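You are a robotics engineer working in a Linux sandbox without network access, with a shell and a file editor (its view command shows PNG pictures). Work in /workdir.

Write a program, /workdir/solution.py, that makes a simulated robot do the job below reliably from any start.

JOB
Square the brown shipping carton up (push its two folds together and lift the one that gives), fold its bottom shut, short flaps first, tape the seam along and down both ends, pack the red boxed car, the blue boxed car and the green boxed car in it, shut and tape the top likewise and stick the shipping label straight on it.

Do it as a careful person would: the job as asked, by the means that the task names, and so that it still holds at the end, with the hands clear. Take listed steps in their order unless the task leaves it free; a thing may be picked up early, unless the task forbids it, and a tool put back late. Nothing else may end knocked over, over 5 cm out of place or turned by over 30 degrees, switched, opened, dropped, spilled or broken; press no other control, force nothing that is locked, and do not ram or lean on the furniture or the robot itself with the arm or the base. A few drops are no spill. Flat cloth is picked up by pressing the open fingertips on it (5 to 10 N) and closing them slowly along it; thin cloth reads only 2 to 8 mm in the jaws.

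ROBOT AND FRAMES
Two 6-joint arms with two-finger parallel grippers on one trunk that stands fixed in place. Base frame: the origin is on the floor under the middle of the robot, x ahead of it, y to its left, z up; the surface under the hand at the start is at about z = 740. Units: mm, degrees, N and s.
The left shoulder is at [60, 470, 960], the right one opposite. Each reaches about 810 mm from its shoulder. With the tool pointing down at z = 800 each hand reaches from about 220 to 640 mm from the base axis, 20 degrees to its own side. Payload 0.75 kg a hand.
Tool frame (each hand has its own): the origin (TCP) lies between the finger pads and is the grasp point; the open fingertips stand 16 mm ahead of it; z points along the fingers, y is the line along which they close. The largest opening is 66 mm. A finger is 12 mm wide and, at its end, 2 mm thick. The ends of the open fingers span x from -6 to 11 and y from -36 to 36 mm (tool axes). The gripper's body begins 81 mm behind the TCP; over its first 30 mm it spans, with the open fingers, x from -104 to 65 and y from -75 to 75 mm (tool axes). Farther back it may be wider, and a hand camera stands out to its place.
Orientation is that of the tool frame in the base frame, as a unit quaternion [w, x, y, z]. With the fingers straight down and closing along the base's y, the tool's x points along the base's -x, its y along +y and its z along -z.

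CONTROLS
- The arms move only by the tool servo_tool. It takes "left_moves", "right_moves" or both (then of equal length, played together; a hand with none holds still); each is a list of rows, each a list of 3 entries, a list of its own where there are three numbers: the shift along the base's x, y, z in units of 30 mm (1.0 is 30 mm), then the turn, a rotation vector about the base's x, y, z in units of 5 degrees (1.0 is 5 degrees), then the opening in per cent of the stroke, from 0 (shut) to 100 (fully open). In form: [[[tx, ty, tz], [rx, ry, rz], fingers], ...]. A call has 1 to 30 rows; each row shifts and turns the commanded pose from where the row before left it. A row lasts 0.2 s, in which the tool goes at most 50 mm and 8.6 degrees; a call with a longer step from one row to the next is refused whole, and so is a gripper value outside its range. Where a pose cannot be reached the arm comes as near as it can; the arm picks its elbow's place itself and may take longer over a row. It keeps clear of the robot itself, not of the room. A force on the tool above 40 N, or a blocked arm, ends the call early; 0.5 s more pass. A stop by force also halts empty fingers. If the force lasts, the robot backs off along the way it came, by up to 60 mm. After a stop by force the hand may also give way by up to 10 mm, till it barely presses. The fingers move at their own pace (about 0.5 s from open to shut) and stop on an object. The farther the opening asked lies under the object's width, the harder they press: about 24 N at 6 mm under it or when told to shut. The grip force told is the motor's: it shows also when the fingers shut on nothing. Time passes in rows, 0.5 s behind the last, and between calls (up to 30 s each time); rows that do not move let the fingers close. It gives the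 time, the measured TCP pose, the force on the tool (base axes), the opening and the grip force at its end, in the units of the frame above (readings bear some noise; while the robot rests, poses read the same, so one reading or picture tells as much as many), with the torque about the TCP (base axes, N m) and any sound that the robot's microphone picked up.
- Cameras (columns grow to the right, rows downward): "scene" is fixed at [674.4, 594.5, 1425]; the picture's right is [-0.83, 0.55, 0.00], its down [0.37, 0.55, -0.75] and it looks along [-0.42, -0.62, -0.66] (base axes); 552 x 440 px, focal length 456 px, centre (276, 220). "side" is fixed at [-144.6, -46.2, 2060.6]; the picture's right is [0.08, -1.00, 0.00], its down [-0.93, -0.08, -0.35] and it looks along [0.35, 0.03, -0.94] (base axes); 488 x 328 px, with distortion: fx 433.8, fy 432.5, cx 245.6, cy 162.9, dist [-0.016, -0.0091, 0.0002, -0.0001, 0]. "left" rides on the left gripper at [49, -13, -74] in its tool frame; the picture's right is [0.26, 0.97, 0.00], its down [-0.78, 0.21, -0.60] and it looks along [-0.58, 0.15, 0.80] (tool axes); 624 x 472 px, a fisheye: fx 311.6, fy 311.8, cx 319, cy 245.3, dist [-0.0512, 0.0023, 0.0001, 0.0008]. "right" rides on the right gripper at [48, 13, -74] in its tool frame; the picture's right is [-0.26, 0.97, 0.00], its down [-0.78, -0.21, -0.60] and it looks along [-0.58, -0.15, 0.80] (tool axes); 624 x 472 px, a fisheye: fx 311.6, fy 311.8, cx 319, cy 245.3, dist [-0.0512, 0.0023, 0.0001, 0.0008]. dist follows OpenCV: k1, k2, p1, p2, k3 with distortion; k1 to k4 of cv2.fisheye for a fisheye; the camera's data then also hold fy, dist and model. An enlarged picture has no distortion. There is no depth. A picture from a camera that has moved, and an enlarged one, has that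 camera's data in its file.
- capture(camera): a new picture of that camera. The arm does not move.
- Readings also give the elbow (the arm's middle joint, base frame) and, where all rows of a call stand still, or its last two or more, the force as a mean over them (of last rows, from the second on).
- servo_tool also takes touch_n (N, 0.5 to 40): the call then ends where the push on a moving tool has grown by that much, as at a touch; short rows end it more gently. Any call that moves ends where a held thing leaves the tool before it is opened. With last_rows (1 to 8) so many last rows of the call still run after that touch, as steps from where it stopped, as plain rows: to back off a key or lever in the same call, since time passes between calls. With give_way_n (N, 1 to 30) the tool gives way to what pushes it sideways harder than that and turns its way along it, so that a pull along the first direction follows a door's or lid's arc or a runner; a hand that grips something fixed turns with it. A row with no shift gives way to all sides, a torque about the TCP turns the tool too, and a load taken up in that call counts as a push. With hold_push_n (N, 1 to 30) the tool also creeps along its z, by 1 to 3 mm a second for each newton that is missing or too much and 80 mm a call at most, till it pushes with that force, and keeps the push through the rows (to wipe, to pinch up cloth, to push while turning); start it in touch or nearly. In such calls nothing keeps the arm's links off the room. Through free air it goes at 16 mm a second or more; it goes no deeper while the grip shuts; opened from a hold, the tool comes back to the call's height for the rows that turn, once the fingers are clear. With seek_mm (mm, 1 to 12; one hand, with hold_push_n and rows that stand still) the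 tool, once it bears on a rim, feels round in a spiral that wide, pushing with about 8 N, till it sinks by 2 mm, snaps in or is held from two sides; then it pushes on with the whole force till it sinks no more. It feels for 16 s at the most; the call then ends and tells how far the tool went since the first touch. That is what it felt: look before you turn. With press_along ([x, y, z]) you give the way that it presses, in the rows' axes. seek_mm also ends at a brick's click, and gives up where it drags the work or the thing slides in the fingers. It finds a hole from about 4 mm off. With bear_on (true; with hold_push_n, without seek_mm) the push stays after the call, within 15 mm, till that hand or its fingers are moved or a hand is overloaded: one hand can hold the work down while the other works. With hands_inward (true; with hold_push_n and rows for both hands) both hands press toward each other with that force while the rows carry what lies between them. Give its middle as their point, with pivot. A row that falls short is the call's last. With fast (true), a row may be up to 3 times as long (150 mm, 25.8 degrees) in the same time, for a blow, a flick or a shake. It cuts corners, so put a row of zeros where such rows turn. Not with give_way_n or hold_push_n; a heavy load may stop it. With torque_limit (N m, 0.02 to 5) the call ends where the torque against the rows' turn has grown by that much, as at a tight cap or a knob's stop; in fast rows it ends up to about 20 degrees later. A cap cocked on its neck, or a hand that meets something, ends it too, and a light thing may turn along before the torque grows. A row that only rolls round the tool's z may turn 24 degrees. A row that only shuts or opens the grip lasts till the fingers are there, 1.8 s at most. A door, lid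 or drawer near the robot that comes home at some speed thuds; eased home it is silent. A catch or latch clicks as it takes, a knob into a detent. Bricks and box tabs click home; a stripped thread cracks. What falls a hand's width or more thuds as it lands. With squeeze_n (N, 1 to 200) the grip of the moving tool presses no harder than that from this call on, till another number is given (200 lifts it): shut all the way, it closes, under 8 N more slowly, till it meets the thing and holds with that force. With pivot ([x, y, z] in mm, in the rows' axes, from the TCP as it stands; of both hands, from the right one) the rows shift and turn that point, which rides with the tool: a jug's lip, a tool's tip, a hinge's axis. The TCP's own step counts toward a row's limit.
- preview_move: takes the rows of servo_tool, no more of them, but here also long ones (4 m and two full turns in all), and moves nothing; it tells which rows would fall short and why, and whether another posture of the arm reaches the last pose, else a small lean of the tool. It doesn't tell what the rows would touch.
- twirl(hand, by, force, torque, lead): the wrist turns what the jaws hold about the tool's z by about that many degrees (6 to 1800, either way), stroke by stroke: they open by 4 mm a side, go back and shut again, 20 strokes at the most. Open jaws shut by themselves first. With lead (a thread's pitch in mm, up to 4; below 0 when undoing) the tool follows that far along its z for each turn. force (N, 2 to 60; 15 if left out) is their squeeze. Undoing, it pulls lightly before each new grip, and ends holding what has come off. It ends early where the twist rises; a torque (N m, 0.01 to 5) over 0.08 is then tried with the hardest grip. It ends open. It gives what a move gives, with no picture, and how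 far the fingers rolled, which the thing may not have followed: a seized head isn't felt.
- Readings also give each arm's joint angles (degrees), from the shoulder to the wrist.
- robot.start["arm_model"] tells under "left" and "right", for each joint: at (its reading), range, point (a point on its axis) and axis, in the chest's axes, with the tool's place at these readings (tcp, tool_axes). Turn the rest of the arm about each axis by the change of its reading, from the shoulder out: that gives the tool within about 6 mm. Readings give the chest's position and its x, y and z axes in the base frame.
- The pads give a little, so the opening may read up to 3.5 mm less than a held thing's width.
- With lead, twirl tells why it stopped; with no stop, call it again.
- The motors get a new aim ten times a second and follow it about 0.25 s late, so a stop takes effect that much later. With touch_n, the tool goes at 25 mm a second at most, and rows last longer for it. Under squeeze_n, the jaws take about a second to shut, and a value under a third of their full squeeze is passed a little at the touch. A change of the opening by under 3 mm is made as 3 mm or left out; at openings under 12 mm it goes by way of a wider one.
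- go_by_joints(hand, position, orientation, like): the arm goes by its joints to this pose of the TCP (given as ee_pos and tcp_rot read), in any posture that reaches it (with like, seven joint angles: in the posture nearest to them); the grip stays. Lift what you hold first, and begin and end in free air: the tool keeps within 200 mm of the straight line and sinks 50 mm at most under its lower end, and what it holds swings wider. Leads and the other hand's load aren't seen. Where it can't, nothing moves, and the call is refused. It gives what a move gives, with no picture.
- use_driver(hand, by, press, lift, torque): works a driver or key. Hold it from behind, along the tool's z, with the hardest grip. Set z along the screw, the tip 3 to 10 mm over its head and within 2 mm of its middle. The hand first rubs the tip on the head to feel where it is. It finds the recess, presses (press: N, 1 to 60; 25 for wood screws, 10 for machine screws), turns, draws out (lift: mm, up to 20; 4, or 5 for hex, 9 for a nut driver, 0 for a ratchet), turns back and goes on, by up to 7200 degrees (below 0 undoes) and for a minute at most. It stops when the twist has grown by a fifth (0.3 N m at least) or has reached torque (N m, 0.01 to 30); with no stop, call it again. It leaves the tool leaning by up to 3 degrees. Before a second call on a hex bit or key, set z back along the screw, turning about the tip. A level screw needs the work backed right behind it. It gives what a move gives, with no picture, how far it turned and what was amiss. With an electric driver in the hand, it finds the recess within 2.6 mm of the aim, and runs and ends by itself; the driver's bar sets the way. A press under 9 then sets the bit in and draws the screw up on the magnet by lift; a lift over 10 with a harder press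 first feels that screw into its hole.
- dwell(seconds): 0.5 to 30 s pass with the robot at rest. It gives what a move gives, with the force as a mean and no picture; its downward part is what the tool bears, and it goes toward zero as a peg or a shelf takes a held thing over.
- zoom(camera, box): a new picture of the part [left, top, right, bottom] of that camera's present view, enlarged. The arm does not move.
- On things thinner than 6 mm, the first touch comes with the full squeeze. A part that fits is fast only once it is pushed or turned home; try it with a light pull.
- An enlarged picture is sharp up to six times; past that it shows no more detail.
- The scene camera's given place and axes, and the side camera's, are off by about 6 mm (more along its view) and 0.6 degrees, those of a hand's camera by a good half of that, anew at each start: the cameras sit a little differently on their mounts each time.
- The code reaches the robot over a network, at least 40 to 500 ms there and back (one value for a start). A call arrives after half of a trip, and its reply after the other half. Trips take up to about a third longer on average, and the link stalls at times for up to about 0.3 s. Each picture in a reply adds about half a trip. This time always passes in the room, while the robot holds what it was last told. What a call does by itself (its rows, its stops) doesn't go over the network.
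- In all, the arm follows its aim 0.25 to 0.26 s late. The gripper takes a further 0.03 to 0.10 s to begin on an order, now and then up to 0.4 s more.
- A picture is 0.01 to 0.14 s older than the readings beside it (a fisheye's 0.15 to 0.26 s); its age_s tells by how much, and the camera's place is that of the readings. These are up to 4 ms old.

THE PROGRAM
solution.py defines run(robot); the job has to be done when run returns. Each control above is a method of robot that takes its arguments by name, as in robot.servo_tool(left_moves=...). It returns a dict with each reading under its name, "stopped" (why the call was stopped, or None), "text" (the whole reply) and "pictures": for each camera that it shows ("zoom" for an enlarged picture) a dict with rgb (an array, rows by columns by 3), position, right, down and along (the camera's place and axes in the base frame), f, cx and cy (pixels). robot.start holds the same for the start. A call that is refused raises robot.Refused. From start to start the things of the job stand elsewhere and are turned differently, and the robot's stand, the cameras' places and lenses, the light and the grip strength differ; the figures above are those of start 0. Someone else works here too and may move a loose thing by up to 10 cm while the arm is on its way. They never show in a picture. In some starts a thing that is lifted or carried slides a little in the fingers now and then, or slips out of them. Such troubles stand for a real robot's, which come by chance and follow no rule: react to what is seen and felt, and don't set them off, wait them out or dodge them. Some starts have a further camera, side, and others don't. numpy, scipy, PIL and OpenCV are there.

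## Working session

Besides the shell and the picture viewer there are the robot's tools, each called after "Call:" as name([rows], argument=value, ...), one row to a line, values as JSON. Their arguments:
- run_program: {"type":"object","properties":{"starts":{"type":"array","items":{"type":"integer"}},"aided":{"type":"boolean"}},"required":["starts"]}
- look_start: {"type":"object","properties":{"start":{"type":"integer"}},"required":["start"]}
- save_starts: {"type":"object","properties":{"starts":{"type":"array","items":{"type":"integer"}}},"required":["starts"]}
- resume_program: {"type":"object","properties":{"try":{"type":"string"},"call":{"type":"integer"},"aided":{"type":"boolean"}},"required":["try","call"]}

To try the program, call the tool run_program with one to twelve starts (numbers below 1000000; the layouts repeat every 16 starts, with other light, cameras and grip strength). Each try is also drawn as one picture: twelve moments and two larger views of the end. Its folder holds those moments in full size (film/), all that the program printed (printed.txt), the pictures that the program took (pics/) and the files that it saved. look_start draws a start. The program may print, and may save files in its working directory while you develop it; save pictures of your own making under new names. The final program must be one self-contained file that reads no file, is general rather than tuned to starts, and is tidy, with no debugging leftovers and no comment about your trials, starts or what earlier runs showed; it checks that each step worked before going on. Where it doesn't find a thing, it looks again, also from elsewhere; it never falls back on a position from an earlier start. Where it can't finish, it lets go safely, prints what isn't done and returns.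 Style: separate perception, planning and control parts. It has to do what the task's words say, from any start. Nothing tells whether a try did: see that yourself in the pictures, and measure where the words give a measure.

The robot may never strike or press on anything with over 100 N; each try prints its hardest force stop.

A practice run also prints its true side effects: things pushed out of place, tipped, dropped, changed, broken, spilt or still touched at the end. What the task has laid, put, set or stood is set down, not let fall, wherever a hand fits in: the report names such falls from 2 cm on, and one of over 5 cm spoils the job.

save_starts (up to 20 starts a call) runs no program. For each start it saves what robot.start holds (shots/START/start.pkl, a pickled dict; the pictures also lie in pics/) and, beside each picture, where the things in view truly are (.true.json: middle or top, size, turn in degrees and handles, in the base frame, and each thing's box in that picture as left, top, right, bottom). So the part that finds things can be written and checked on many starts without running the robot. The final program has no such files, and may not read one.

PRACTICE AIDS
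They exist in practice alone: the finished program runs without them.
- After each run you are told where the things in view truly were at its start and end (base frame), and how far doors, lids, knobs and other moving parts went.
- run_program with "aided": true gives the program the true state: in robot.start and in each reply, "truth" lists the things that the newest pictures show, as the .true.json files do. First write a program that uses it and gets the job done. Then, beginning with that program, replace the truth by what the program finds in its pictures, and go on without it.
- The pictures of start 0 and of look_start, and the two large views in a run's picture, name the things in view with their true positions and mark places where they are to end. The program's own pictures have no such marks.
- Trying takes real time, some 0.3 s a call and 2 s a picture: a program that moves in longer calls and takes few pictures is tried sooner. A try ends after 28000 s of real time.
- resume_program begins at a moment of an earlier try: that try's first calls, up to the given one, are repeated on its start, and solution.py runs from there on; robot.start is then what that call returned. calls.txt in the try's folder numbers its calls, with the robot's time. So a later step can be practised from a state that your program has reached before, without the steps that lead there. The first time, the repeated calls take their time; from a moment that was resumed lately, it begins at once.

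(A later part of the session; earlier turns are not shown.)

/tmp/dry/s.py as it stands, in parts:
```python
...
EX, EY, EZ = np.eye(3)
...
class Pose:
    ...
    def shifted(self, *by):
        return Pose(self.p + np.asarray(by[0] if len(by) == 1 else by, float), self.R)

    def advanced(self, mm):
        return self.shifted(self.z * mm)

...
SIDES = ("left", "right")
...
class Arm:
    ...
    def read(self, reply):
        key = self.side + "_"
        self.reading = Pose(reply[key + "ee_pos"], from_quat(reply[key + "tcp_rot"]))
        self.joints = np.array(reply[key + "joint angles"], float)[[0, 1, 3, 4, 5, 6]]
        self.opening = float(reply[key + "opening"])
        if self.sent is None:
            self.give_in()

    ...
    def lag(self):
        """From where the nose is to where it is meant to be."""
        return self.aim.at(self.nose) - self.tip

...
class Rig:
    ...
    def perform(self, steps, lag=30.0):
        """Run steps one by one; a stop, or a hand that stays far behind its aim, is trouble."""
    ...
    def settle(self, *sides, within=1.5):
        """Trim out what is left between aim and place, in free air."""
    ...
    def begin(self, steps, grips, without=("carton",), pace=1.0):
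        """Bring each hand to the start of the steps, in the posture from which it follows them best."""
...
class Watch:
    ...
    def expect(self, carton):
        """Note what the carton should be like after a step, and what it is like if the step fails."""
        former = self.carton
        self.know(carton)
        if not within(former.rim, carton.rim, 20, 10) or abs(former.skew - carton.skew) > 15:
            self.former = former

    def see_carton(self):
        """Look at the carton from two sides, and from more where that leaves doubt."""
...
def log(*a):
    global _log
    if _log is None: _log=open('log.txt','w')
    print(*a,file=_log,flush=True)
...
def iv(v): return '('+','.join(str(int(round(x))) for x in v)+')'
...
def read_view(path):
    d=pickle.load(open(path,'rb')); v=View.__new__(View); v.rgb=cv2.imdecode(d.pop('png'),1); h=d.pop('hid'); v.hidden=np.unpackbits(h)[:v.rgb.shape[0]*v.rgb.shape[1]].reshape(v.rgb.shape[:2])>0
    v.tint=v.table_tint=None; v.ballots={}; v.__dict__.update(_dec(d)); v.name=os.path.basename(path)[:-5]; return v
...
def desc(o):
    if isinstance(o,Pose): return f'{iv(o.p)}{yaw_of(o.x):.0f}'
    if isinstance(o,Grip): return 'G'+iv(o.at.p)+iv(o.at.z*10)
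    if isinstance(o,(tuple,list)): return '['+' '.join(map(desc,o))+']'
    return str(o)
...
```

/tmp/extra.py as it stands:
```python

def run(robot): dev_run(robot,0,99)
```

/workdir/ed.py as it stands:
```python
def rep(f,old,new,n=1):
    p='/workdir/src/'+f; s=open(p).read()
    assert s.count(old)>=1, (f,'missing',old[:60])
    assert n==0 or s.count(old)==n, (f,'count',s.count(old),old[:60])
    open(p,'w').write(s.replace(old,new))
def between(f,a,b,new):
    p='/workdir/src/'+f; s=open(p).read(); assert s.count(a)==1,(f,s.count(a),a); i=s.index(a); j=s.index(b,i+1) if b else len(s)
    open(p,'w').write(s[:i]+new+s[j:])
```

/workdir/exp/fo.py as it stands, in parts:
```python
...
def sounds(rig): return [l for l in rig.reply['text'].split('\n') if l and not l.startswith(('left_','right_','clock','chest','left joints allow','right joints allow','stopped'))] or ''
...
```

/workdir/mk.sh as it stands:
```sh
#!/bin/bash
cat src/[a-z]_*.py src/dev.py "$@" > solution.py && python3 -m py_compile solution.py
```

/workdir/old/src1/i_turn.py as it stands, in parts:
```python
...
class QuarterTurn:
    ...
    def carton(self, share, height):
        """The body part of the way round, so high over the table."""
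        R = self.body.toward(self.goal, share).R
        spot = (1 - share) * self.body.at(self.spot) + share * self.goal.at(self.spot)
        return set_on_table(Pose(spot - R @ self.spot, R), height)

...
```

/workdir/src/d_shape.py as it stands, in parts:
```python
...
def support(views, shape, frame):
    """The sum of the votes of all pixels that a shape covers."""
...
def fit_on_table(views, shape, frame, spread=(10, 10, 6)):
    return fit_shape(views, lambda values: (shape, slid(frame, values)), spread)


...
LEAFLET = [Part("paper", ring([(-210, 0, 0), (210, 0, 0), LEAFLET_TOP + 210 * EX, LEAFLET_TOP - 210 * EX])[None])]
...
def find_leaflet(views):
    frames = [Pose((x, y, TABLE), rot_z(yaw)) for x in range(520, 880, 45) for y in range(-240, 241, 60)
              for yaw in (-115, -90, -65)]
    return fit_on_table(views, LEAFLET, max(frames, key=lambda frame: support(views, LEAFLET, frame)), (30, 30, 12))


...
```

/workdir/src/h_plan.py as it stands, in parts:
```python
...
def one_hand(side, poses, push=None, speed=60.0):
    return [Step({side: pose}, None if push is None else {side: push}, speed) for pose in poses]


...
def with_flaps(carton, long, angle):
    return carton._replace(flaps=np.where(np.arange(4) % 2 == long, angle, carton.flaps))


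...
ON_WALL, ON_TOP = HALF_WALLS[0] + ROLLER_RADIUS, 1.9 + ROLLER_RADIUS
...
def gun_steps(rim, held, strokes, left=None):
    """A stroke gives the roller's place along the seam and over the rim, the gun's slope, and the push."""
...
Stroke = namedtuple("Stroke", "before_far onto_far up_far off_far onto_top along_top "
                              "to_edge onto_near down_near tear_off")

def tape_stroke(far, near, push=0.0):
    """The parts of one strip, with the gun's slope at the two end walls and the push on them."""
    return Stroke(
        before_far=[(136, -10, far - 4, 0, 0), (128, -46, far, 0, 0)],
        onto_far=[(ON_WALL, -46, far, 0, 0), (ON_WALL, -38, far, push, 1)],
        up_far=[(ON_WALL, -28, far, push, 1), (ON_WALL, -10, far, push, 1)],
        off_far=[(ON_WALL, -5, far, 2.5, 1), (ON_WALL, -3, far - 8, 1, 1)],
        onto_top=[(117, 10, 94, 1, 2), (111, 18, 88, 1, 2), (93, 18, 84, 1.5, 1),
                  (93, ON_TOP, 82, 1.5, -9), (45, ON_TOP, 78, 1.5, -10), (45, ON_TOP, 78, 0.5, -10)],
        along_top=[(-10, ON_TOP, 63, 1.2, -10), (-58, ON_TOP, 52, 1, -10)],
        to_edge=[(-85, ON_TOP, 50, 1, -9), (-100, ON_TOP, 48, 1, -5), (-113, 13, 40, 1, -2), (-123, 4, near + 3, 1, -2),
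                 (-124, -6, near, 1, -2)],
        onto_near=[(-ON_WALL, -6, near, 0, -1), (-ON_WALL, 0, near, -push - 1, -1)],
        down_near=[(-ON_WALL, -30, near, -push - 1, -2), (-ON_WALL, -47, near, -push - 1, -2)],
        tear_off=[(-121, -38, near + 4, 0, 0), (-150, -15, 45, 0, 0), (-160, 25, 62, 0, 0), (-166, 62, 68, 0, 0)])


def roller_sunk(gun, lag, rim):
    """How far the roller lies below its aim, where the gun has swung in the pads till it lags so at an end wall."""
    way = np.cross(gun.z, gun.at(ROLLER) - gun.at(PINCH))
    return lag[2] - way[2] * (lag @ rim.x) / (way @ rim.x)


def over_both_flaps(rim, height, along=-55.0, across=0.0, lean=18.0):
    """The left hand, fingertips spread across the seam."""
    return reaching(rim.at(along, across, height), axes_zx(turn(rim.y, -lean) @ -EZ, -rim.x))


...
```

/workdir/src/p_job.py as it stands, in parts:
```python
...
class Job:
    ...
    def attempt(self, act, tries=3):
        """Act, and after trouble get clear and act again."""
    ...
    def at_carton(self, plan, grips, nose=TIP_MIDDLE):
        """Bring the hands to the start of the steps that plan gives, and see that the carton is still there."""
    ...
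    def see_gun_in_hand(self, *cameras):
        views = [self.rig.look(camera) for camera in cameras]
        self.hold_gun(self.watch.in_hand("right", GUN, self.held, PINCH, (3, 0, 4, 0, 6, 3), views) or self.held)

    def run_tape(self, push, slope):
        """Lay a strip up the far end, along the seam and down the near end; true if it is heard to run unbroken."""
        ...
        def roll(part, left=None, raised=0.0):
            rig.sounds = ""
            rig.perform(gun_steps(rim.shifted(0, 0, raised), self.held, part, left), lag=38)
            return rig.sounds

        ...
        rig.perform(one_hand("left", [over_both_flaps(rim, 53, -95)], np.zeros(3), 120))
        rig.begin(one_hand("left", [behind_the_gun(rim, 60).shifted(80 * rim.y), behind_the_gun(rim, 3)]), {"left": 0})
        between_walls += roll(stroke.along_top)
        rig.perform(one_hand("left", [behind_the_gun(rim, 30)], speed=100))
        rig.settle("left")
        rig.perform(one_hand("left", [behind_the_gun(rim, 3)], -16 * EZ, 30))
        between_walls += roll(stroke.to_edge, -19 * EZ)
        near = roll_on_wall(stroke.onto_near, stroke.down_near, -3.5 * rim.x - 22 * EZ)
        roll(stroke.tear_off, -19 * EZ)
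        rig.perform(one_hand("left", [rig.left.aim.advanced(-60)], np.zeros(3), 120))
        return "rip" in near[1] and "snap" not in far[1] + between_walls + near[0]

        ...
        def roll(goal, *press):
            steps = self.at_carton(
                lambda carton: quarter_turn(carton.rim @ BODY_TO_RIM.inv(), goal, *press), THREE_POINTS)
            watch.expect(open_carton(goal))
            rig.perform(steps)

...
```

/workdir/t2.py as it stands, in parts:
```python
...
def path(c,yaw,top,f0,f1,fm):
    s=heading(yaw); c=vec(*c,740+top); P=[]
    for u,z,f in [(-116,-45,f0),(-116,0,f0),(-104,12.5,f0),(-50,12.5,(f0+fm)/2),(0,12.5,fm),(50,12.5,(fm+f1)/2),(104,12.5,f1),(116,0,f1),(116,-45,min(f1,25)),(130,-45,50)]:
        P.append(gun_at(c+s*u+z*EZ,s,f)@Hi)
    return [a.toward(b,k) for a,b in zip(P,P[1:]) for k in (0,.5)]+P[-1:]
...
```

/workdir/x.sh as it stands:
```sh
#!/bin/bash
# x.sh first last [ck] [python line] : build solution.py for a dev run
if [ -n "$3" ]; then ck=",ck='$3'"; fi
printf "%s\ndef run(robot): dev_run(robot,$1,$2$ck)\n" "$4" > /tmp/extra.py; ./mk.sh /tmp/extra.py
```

```bash
cd /workdir && cat > /tmp/e.py <<'EOF'
import sys; sys.path.insert(0,'/workdir')
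from ed import *
rep('d_shape.py','''    return fit_on_table(views, LEAFLET, max(frames, key=lambda frame: support(views, LEAFLET, frame)), (30, 30, 12))
''','''    frames.sort(key=lambda frame: -support(views, LEAFLET, frame))
    return max((fit_on_table(views, LEAFLET, frame, (30, 30, 12)) for frame in frames[:5]),
               key=lambda fit: fit.agreement)
''')
rep('h_plan.py','"to_edge onto_near down_near tear_off")','"to_edge onto_near down_near off_near tear_off")')
rep('h_plan.py','''        tear_off=[(-121, -38, near + 4, 0, 0), (-150''','''        off_near=[(-121, -38, near + 4, 0, 0)],
        tear_off=[(-150''')
rep('p_job.py','''        roll(stroke.tear_off, -19 * EZ)
''','''        pulled = "rip" in near[1] + roll(stroke.off_near, -19 * EZ)
        roll(stroke.tear_off, -19 * EZ)
''')
rep('p_job.py','return "rip" in near[1] and "snap"','return pulled and "snap"')
EOF
python3 /tmp/e.py; cat > /tmp/v.py <<'EOF'
exec(open('/workdir/tl.py').read())
for d in sorted(glob.glob('/workdir/runs/12[2568]_*')):
    n=int([l for l in open(d+'/log.txt') if l.startswith('STAGE 1 ')][0].split('call')[1].split()[0])
    V=[read_view(f) for f in sorted(glob.glob(d+'/v00*.view')) if int(os.path.basename(f)[1:5])<=n][-6:]
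    t=time.time(); f=find_leaflet(V); print(d[-9:],desc(f.frame),'%.2f %.0fs'%(f.agreement,time.time()-t),end=' | ',flush=True)
EOF
python3 /tmp/v.py; cat > /tmp/one.py <<'EOF'
def tape(self):
    self.attempt(self.take_gun); self.run_tape(10,115)
Job.tape=tape
_ts=tape_stroke
def tape_stroke(far,near,push=0.0):
    s=_ts(far,near,push)
    return s._replace(onto_far=ONTO(far,push))
EOF
./x.sh 12 12 128_start110 "$(cat /tmp/one.py)
ONTO=lambda far,push:[(ON_WALL,-46,far,0,0)]+[(ON_WALL,-46+8*k,far,push*k,k) for k in (.25,.5,.75,1)]"
```

```text
2_start80 (577,-111,740)-84 0.67 3s | 2_start81 (803,84,740)-88 0.43 2s | 2_start82 (674,179,740)-93 0.67 3s | 2_start83 (677,69,740)-78 0.70 3s | 2_start84 (695,35,740)-81 0.38 3s | 2_start85 (739,28,740)-91 0.68 3s | 5_start88 (666,141,740)-95 0.84 3s | 5_start90 (669,-53,740)-88 0.75 3s | 5_start92 (580,7,740)-92 0.59 3s | 5_start93 (655,82,740)-89 0.69 3s | 5_start94 (670,87,740)-89 0.68 2s | 5_start95 (765,59,740)-86 0.46 1s | 6_start86 (639,116,740)-80 0.65 3s | 6_start87 (655,-21,740)-88 0.65 2s | 6_start89 (736,93,740)-91 0.51 2s | 6_start91 (682,-111,740)-89 0.74 2s | 6_start96 (576,-112,740)-84 0.57 2s | 6_start97 (785,82,740)-91 0.64 1s | _start100 (674,33,740)-85 0.72 2s | _start101 (739,28,740)-92 0.70 2s | _start110 (669,84,740)-88 0.61 2s | _start112 (578,-112,740)-84 0.64 2s | 8_start98 (676,178,740)-94 0.75 2s | 8_start99 (678,69,740)-78 0.48 2s | 
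```

Call:
resume_program(try="runs/128_start110", call=612)

```text
start 110: the program ran to its end; ended at 1452 s after 68 calls; force stops 0; side effects: ship gun is still touched; picture: runs/129_start110/film.png
truly, at the start (base frame, mm): brown shipping carton middle [361.0, 111.0, 742.0], turned -101.0 degrees; red boxed car middle [266.0, 329.0, 761.0], turned -86.0 degrees; brown shipping carton inside top [315.0, 121.0, 816.0], turned -101.0 degrees; blue boxed car middle [458.0, 335.0, 761.0], turned -95.0 degrees; green boxed car middle [548.0, 107.0, 761.0], turned -98.0 degrees; shipping label middle [497.0, -310.0, 815.0], turned -62.0 degrees; brown shipping carton back wall middle [332.0, -31.0, 751.0], turned to 178.0 degrees (shut 90.0, open 0.0); brown shipping carton back top flap middle [421.0, -48.0, 751.0], turned to 0.0 degrees (shut 90.0, open 0.0); brown shipping carton back bottom flap middle [244.0, -13.0, 751.0], turned to 0.0 degrees (shut 90.0, open 0.0); brown shipping carton front top flap middle [449.0, 94.0, 742.0], turned to 0.0 degrees (shut 90.0, open 0.0); brown shipping carton left wall middle [366.0, 138.0, 748.0], turned to 2.0 degrees (shut 90.0, open 0.0); brown shipping carton left bottom flap middle [282.0, 155.0, 748.0], turned to 0.0 degrees (shut 90.0, open 0.0); brown shipping carton left top flap middle [451.0, 121.0, 748.0], turned to 0.0 degrees (shut 90.0, open 0.0); brown shipping carton front bottom flap middle [273.0, 129.0, 742.0], turned to 0.0 degrees (shut 90.0, open 0.0); red tape gun middle [309.0, -312.0, 769.0], turned -73.0 degrees; label feeder middle [520.0, -297.0, 777.0], turned -62.0 degrees
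truly, at the end (base frame, mm): brown shipping carton middle [338.0, -108.0, 795.0], turned 150.0 degrees; red boxed car middle [435.0, -75.0, 769.0], turned -125.0 degrees; brown shipping carton inside top [375.0, -43.0, 748.0], turned 150.0 degrees; blue boxed car middle [316.0, -11.0, 769.0], turned -115.0 degrees; green boxed car middle [376.0, -42.0, 765.0], turned -120.0 degrees; shipping label middle [497.0, -310.0, 815.0], turned -62.0 degrees; red tape gun middle [236.0, 43.0, 1054.0], turned -37.0 degrees; brown shipping carton back top flap middle [393.0, -11.0, 848.0], turned to 90.3 degrees (shut 90.0, open 0.0); brown shipping carton left top flap middle [431.0, -75.0, 844.0], turned to 90.0 degrees (shut 90.0, open 0.0); brown shipping carton front top flap middle [356.0, -76.0, 848.0], turned to 90.1 degrees (shut 90.0, open 0.0); brown shipping carton back wall middle [412.0, 22.0, 795.0], turned to 90.0 degrees (shut 90.0, open 0.0); brown shipping carton right top flap middle [318.0, -11.0, 844.0], turned to 90.0 degrees (shut 90.0, open 0.0); brown shipping carton left wall middle [463.0, -93.0, 795.0], turned to 90.0 degrees (shut 90.0, open 0.0); brown shipping carton back bottom flap middle [393.0, -11.0, 742.0], turned to 90.0 degrees (shut 90.0, open 0.0); brown shipping carton right wall middle [286.0, 7.0, 795.0], turned to 90.0 degrees (shut 90.0, open 0.0); brown shipping carton left bottom flap middle [431.0, -75.0, 745.0], turned to 89.7 degrees (shut 90.0, open 0.0)
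truly, parts that move: brown shipping carton back wall turns from 90 (shut) to 0 (open) degrees: 178 at the start, 45 to 178 on the way, 90 at the end; brown shipping carton back top flap turns from 90 (shut) to 0 (open) degrees: 0 at the start, -46.7 to 90.3 on the way, 90.3 at the end; brown shipping carton back bottom flap turns from 90 (shut) to 0 (open) degrees: 0 at the start, -1.4 to 90.3 on the way, 90 at the end; brown shipping carton front top flap turns from 90 (shut) to 0 (open) degrees: 0 at the start, -43.5 to 90.3 on the way, 90.1 at the end; brown shipping carton left wall turns from 90 (shut) to 0 (open) degrees: 2 at the start, 2 to 135 on the way, 90 at the end; brown shipping carton left bottom flap turns from 90 (shut) to 0 (open) degrees: 0 at the start, -11.9 to 134.6 on the way, 89.7 at the end; brown shipping carton left top flap turns from 90 (shut) to 0 (open) degrees: 0 at the start, 0 to 134.2 on the way, 90 at the end; brown shipping carton front bottom flap turns from 90 (shut) to 0 (open) degrees: 0 at the start, 0 to 90.3 on the way, 90 at the end
```

```bash
cd /workdir && cat > tp.sh <<'EOF'
#!/bin/bash
cat runs/$1*/log.txt | grep -v "reach_for\|do lift\|set_down\|grip right\|do run_tape\|fit stayed\|chose\|carton_stayed" | sed "s/servo_tool  \['heard: //; s/^ *//" | awk '/^!/{printf "%s ", $0; next} {print}' | cut -c1-${2:-230} | head -${3:-16}
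EOF
chmod +x tp.sh; ./tp.sh 129
```

```text
STAGE 12 taping the top call 612 clock 1319.0 cpu 1
fit in_hand tape 0634l,0635r (578,-145,953)156 d [-0.4  2.9 -2.6  1.3] a0.62 
do roll 2630 #637 (-1,1,1) (-1,2,-2)
! 642 rip'] do roll 2630 #643 (1,0,3) (2,-1,2) (2,-2,2) (4,-6,-1) (7,-10,-5)
! 644 rip'] do roll 2630 #645 (9,-10,0) (9,-11,3)
! 646 rip'] do roll 2630 #647 (6,-9,-3) (4,-3,3)
fit in_hand tape 0648r (554,-123,961)149 d [1.2 0.3 0.1 2.5] a0.77 
! 652 rip'] ! 653 rip'] do roll 2630 #654 (4,-4,0) (4,-6,1) (6,-8,2) (2,-7,-1) (0,-3,-1) (0,-3,-1)
! 660 rip, rip, rip'] ! 661 rip, rip, rip'] do roll 2630 #661 (-4,-1,-2) (-1,3,0)
! 666 rip'] ! 667 rip'] do roll 2630 #670 (0,2,0) (13,-3,8) (10,-2,8) (8,-2,8) (7,-2,9)
! 672 rip'] do roll 2630 #672 (1,0,9) (-6,6,5)
! 674 rip'] do roll 2630 #674 (-10,1,1) (-11,2,2)
do roll 2630 #675 (2,-2,5)
! 677 snap'] do roll 2630 #678 (-1,3,6) (0,0,4) (-1,0,3)
heard True
END call 680 clock 1452.0 cpu 6
```

```bash
cd /workdir && ./x.sh 12 12 128_start110 "$(cat /tmp/one.py)
ONTO=lambda far,push:[(ON_WALL,-46,far,0,0),(ON_WALL,-38,far,push,1)]
def tape(self):
    for k in range(4):
        self.attempt(self.take_gun); self.run_tape(10,115); self.attempt(self.lay_gun_down); self.watch.see_carton()
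Job.tape=tape"; for d in runs/1[12][0-9]_*; do grep -c "rip, snap" $d/log.txt | tr '\n' ' '; done 2>/dev/null; echo; grep -B3 -A1 "rip, snap" runs/1[12]*/log.txt | grep -v "129_\|128_start110" | cut -c6-150 | head -40
```

```text
0 0 0 0 0 0 0 0 0 0 0 2 0 0 0 0 0 0 0 0 0 0 0 0 0 0 0 0 0 0 0 0 0 0 0 0 1 0 2 0 0 0 1 0 0 0 0 0 0 0 0 0 0 0 2 0 0 0 0 
113_start47/log.txt-  fit in_hand tape 0636l,0637r (579,-145,954)153 d [-1.7  4.9 -0.9  1.6] a0.49 err(34,8,-11) -7 tilt87
113_start47/log.txt-  chose best_slopes [115 27] 11
113_start47/log.txt-   do roll 2547 #639 (-1,0,1) (-1,1,1)
113_start47/log.txt:    ! 641 servo_tool  ['heard: rip, snap, rip']
113_start47/log.txt-   do roll 2547 #641 (-3,2,3) (9,-9,0)

113_start47/log.txt-  fit in_hand tape 0711l,0712r (579,-135,953)161 d [ 2.4  4.2 -3.5 -0.5] a0.36 err(32,12,-14) -2 tilt86
113_start47/log.txt-  chose best_slopes [115 32] 12
113_start47/log.txt-   do roll 2547 #714 (1,1,0) (0,0,1)
113_start47/log.txt:    ! 716 servo_tool  ['heard: rip, snap, rip, snap, rip']
113_start47/log.txt-   do roll 2547 #716 (0,-1,2) (14,-12,-2)

122_start84/log.txt-  fit in_hand tape 0680l,0681r (576,-128,951)159 d [ 1.5  2.6 -4.  -0.2] a0.57 err(30,13,-13) -0 tilt86
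122_start84/log.txt-  chose best_slopes [115 27] 12
122_start84/log.txt-   do roll 2588 #683 (0,0,5) (0,-1,-1)
122_start84/log.txt:    ! 686 servo_tool  ['heard: rip, snap, rip']
122_start84/log.txt-   do roll 2588 #686 (2,0,7) (13,-9,4)

124_start82/log.txt-  chose best_slopes [115 27] 1
124_start82/log.txt-  rated best_slopes [115 27] 1 8
124_start82/log.txt-   do roll 2602 #654 (0,-1,0) (-2,-3,-4)
124_start82/log.txt:    ! 659 servo_tool  ['heard: rip, snap, rip']
124_start82/log.txt-   do roll 2602 #659 (-4,-4,-3) (12,-9,1)

124_start82/log.txt-  chose best_slopes [115 27] 1
124_start82/log.txt-  rated best_slopes [115 27] 1 8
124_start82/log.txt-   do roll 2602 #734 (3,0,4) (0,-5,-4)
124_start82/log.txt:    ! 739 servo_tool  ['heard: rip, snap, rip']
124_start82/log.txt-   do roll 2602 #739 (-4,2,-3) (12,-8,2)

125_start93/log.txt-    ! 644 servo_tool  ['heard: rip']
125_start93/log.txt-   do roll 2606 #644 (3,1,8) (-8,6,4)
125_start93/log.txt-    ! 645 servo_tool  ['heard: rip']
125_start93/log.txt:    ! 646 servo_tool  ['heard: rip, snap, rip']
125_start93/log.txt-   do roll 2606 #646 (-13,6,6) (-12,7,5)
```

Call:
resume_program(try="runs/128_start110", call=612)

```text
start 110: the program ran to its end; ended at 1929 s after 301 calls; force stops 0; side effects: none; picture: runs/130_start110/film.png
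truly, at the start (base frame, mm): brown shipping carton middle [361.0, 111.0, 742.0], turned -101.0 degrees; red boxed car middle [266.0, 329.0, 761.0], turned -86.0 degrees; brown shipping carton inside top [315.0, 121.0, 816.0], turned -101.0 degrees; blue boxed car middle [458.0, 335.0, 761.0], turned -95.0 degrees; green boxed car middle [548.0, 107.0, 761.0], turned -98.0 degrees; shipping label middle [497.0, -310.0, 815.0], turned -62.0 degrees; brown shipping carton back wall middle [332.0, -31.0, 751.0], turned to 178.0 degrees (shut 90.0, open 0.0); brown shipping carton back top flap middle [421.0, -48.0, 751.0], turned to 0.0 degrees (shut 90.0, open 0.0); brown shipping carton back bottom flap middle [244.0, -13.0, 751.0], turned to 0.0 degrees (shut 90.0, open 0.0); brown shipping carton front top flap middle [449.0, 94.0, 742.0], turned to 0.0 degrees (shut 90.0, open 0.0); brown shipping carton left wall middle [366.0, 138.0, 748.0], turned to 2.0 degrees (shut 90.0, open 0.0); brown shipping carton left bottom flap middle [282.0, 155.0, 748.0], turned to 0.0 degrees (shut 90.0, open 0.0); brown shipping carton left top flap middle [451.0, 121.0, 748.0], turned to 0.0 degrees (shut 90.0, open 0.0); brown shipping carton front bottom flap middle [273.0, 129.0, 742.0], turned to 0.0 degrees (shut 90.0, open 0.0); red tape gun middle [309.0, -312.0, 769.0], turned -73.0 degrees; label feeder middle [520.0, -297.0, 777.0], turned -62.0 degrees
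truly, at the end (base frame, mm): brown shipping carton middle [341.0, -103.0, 795.0], turned 153.0 degrees; red boxed car middle [436.0, -66.0, 769.0], turned -122.0 degrees; green boxed car middle [376.0, -36.0, 765.0], turned -117.0 degrees; shipping label middle [497.0, -310.0, 815.0], turned -62.0 degrees; brown shipping carton front top flap middle [357.0, -70.0, 848.0], turned to 90.0 degrees (shut 90.0, open 0.0); brown shipping carton back top flap middle [392.0, -4.0, 848.0], turned to 90.3 degrees (shut 90.0, open 0.0); brown shipping carton right top flap middle [317.0, -8.0, 844.0], turned to 90.0 degrees (shut 90.0, open 0.0); brown shipping carton left top flap middle [433.0, -66.0, 844.0], turned to 90.0 degrees (shut 90.0, open 0.0); brown shipping carton back wall middle [408.0, 29.0, 795.0], turned to 89.8 degrees (shut 90.0, open 0.0); brown shipping carton right wall middle [284.0, 9.0, 795.0], turned to 90.2 degrees (shut 90.0, open 0.0); brown shipping carton left wall middle [466.0, -83.0, 795.0], turned to 90.2 degrees (shut 90.0, open 0.0); carton leaflet middle [754.0, 94.0, 873.0], turned -88.0 degrees; red tape gun middle [313.0, -329.0, 769.0], turned -70.0 degrees; label feeder middle [520.0, -297.0, 777.0], turned -62.0 degrees
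truly, parts that move: brown shipping carton back wall turns from 90 (shut) to 0 (open) degrees: 178 at the start, 89.8 to 178 on the way, 89.8 at the end; brown shipping carton back top flap turns from 90 (shut) to 0 (open) degrees: 0 at the start, 0 to 90.4 on the way, 90.3 at the end; brown shipping carton back bottom flap turns from 90 (shut) to 0 (open) degrees: 0 at the start, 0 to 0 on the way, 0 at the end; brown shipping carton front top flap turns from 90 (shut) to 0 (open) degrees: 0 at the start, 0 to 90.3 on the way, 90 at the end; brown shipping carton left wall turns from 90 (shut) to 0 (open) degrees: 2 at the start, 2 to 90.2 on the way, 90.2 at the end; brown shipping carton left bottom flap turns from 90 (shut) to 0 (open) degrees: 0 at the start, 0 to 0 on the way, 0 at the end; brown shipping carton left top flap turns from 90 (shut) to 0 (open) degrees: 0 at the start, 0 to 90 on the way, 90 at the end; brown shipping carton front bottom flap turns from 90 (shut) to 0 (open) degrees: 0 at the start, 0 to 0 on the way, 0 at the end
```

```bash
cd /workdir && ./tp.sh 130 150 70 | grep -A3 "fit in_hand tape.*l," | grep -v "^--"
```

```text
fit in_hand tape 0637l,0638r (578,-145,952)156 d [-0.3  2.4 -2.3  1.4] a0.63 
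do roll 2630 #640 (2,2,2) (0,2,-1)
! 643 rip'] do roll 2630 #643 (2,2,5) (11,-6,0)
! 644 rip'] ! 645 rip'] do roll 2630 #645 (11,-7,4) (11,-8,2)
fit in_hand tape 0710l,0711r (580,-132,958)154 d [-0.3  2.9 -1.7  0.5] a0.65 
do roll 2630 #713 (-1,3,1) (-1,1,0)
! 718 rip, snap, rip'] do roll 2630 #718 (0,0,6) (10,-7,1)
! 719 snap, rip'] ! 720 rip'] do roll 2630 #720 (11,-8,0) (11,-10,0)
fit in_hand tape 0788l,0789r (577,-127,950)159 d [ 0.2  4.3 -2.6  0.8] a0.64 
do roll 2630 #791 (1,0,3) (-1,-1,0)
! 793 rip'] do roll 2630 #793 (0,1,4) (10,-8,-1)
! 794 rip'] ! 795 rip'] do roll 2630 #795 (10,-11,-2) (11,-10,0)
fit in_hand tape 0859l,0860r (567,-115,965)163 d [ 1.6  4.4 -2.9  0.3] a0.61 
do roll 2630 #862 (-3,1,-2) (-3,1,-2)
! 865 rip, snap, rip'] do roll 2630 #865 (0,0,5) (14,-11,1)
! 866 snap, rip'] ! 867 rip'] do roll 2630 #867 (14,-13,-1) (13,-14,-2)
```

```bash
cd /workdir && cat > /tmp/far.py <<'EOF'
def tape(self):
    rig, watch, arm = self.rig, self.watch, self.rig.right
    for k in range(COUNT):
        name=list(VAR)[k%len(VAR)]; self.attempt(self.take_gun)
        self.at_carton(lambda carton: one_hand("left", [over_both_flaps(carton.rim, h) for h in (65, 3)]), {"left": 54})
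        rim = watch.carton.rim
        rig.perform(one_hand("left", [over_both_flaps(rim, 3)], -19 * EZ, 30))
        watch.expect(with_flaps(watch.carton, True, 90))
        def roll(part, left=None, raised=0.0):
            rig.sounds = ""
            rig.perform(gun_steps(rim.shifted(0, 0, raised), self.held, part, left), lag=38)
            return rig.sounds.replace('heard: ','|')
        stroke=tape_stroke(115,27,10)
        rig.begin(gun_steps(rim, self.held, sum(stroke, [])), {"right": 0}, pace=0.7)
        self.see_gun_in_hand(*SIDES)
        onto=VAR[name](115,10); roll([stroke.before_far[0],(128,)+onto[0][1:]]); rig.settle('right'); left=3.5 * rim.x - 22 * EZ
        a=roll(onto[:1],left); l0=arm.lag(); a+='/'+roll(onto[1:],left); l1=arm.lag(); sunk=roller_sunk(arm.pose @ self.held, arm.lag(), rim)
        b=roll(stroke.up_far,left,sunk); c=roll(stroke.off_far,-19*EZ)
        log('RES',name,iv(l0),iv(l1),'sunk%.0f'%sunk,a,'//',b,'//',c)
        roll([(135,10,100,0,0),(150,110,90,0,0)],-19*EZ)
        rig.perform(one_hand("left", [rig.left.aim.advanced(-60)], np.zeros(3), 120))
        self.attempt(self.lay_gun_down); self.watch.see_carton()
Job.tape=tape
EOF
./x.sh 12 12 128_start110 "$(cat /tmp/far.py)
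COUNT=20
VAR=dict(base=lambda far,push:[(ON_WALL,-46,far,0,0),(ON_WALL,-38,far,push,1)],
 split=lambda far,push:[(ON_WALL,-46,far,0,0)]+[(ON_WALL,-46+8*k,far,push*k,k) for k in (1/3,2/3,1)],
 shallow=lambda far,push:[(ON_WALL,-40,far,0,0),(ON_WALL,-32,far,push,1)],
 rise=lambda far,push:[(ON_WALL,-50,far,0,0),(ON_WALL,-34,far,push,1)])"
```

```text
(no output)
```

Call:
resume_program(try="runs/128_start110", call=612)

```text
start 110: the program ran to its end; ended at 2127 s after 442 calls; force stops 0; side effects: ship carton back top is still touched; ship carton front top is still touched; ship gun is still touched; picture: runs/131_start110/film.png
truly, at the start (base frame, mm): brown shipping carton middle [361.0, 111.0, 742.0], turned -101.0 degrees; red boxed car middle [266.0, 329.0, 761.0], turned -86.0 degrees; brown shipping carton inside top [315.0, 121.0, 816.0], turned -101.0 degrees; blue boxed car middle [458.0, 335.0, 761.0], turned -95.0 degrees; green boxed car middle [548.0, 107.0, 761.0], turned -98.0 degrees; shipping label middle [497.0, -310.0, 815.0], turned -62.0 degrees; brown shipping carton back wall middle [332.0, -31.0, 751.0], turned to 178.0 degrees (shut 90.0, open 0.0); brown shipping carton back top flap middle [421.0, -48.0, 751.0], turned to 0.0 degrees (shut 90.0, open 0.0); brown shipping carton back bottom flap middle [244.0, -13.0, 751.0], turned to 0.0 degrees (shut 90.0, open 0.0); brown shipping carton front top flap middle [449.0, 94.0, 742.0], turned to 0.0 degrees (shut 90.0, open 0.0); brown shipping carton left wall middle [366.0, 138.0, 748.0], turned to 2.0 degrees (shut 90.0, open 0.0); brown shipping carton left bottom flap middle [282.0, 155.0, 748.0], turned to 0.0 degrees (shut 90.0, open 0.0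); brown shipping carton left top flap middle [451.0, 121.0, 748.0], turned to 0.0 degrees (shut 90.0, open 0.0); brown shipping carton front bottom flap middle [273.0, 129.0, 742.0], turned to 0.0 degrees (shut 90.0, open 0.0); red tape gun middle [309.0, -312.0, 769.0], turned -73.0 degrees; label feeder middle [520.0, -297.0, 777.0], turned -62.0 degrees
truly, at the end (base frame, mm): brown shipping carton middle [306.0, -66.0, 795.0], turned 150.0 degrees; red boxed car middle [403.0, -35.0, 769.0], turned -126.0 degrees; green boxed car middle [345.0, -1.0, 765.0], turned -121.0 degrees; shipping label middle [497.0, -310.0, 815.0], turned -62.0 degrees; brown shipping carton right top flap middle [287.0, 31.0, 844.0], turned to 90.0 degrees (shut 90.0, open 0.0); brown shipping carton back top flap middle [363.0, 30.0, 848.0], turned to 90.3 degrees (shut 90.0, open 0.0); brown shipping carton front top flap middle [324.0, -34.0, 848.0], turned to 90.3 degrees (shut 90.0, open 0.0); red tape gun middle [314.0, -332.0, 858.0], turned -69.0 degrees; brown shipping carton right wall middle [256.0, 50.0, 795.0], turned to 90.3 degrees (shut 90.0, open 0.0); brown shipping carton back wall middle [381.0, 62.0, 795.0], turned to 89.7 degrees (shut 90.0, open 0.0); brown shipping carton left top flap middle [400.0, -34.0, 844.0], turned to 90.0 degrees (shut 90.0, open 0.0); brown shipping carton left wall middle [432.0, -53.0, 795.0], turned to 90.3 degrees (shut 90.0, open 0.0); label feeder middle [520.0, -297.0, 777.0], turned -62.0 degrees; guide pillar middle [305.0, -595.0, 775.0], turned -90.0 degrees; cavity insert middle [385.0, -600.0, 753.0], turned 86.0 degrees; cavity insert middle [460.0, -600.0, 753.0], turned -87.0 degrees
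truly, parts that move: brown shipping carton back wall turns from 90 (shut) to 0 (open) degrees: 178 at the start, 89.7 to 178 on the way, 89.7 at the end; brown shipping carton back top flap turns from 90 (shut) to 0 (open) degrees: 0 at the start, 0 to 90.3 on the way, 90.3 at the end; brown shipping carton back bottom flap turns from 90 (shut) to 0 (open) degrees: 0 at the start, 0 to 0 on the way, 0 at the end; brown shipping carton front top flap turns from 90 (shut) to 0 (open) degrees: 0 at the start, 0 to 90.3 on the way, 90.3 at the end; brown shipping carton left wall turns from 90 (shut) to 0 (open) degrees: 2 at the start, 2 to 90.3 on the way, 90.3 at the end; brown shipping carton left bottom flap turns from 90 (shut) to 0 (open) degrees: 0 at the start, 0 to 0 on the way, 0 at the end; brown shipping carton left top flap turns from 90 (shut) to 0 (open) degrees: 0 at the start, 0 to 90 on the way, 90 at the end; brown shipping carton front bottom flap turns from 90 (shut) to 0 (open) degrees: 0 at the start, 0 to 0 on the way, 0 at the end
```

```bash
cd /workdir && grep "RES\|TROUBLE\|GAVE" runs/131*/log.txt | sort -s -k2,2 | cut -c1-150
```

```text
  TROUBLE 1054 it is out of reach @ <module>:74 run:3119 tape:3104 begin:1804
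GAVE UP Trouble('it is out of reach')
RES base (2,0,3) (11,-8,-2) sunk9 /|rip // |rip|rip // 
RES base (0,-1,5) (11,-10,0) sunk11 /|rip // |rip|rip // 
RES base (1,-1,5) (12,-8,0) sunk11 /|rip // |rip|rip // 
RES rise (2,0,6) (12,-10,0) sunk13 /|rip // |rip|rip // 
RES rise (0,1,3) (9,-9,-2) sunk7 /|rip // |rip|rip // 
RES shallow (1,1,5) (11,-7,-1) sunk9 /|rip // |rip|rip // 
RES shallow (1,0,3) (11,-9,-3) sunk8 /|rip // |rip|rip // 
RES split (-2,-1,2) (10,-11,-7) sunk4 /|rip // |rip|rip // 
RES split (1,-1,3) (11,-11,-4) sunk8 /|rip // |rip|rip // 
```

```bash
cd /workdir && cat > /tmp/e.py <<'EOF'
import sys; sys.path.insert(0,'/workdir')
from ed import *
rep('h_plan.py','(ON_WALL, -38, far, push, 1)]','(ON_WALL, -33, far, push, 1)]')
EOF
python3 /tmp/e.py; ./x.sh 0 99 ""; cat src/[a-z]_*.py | awk 'length>120' | wc -l; mkdir -p old/v132; cp src/*.py old/v132/
```

```text
0
```

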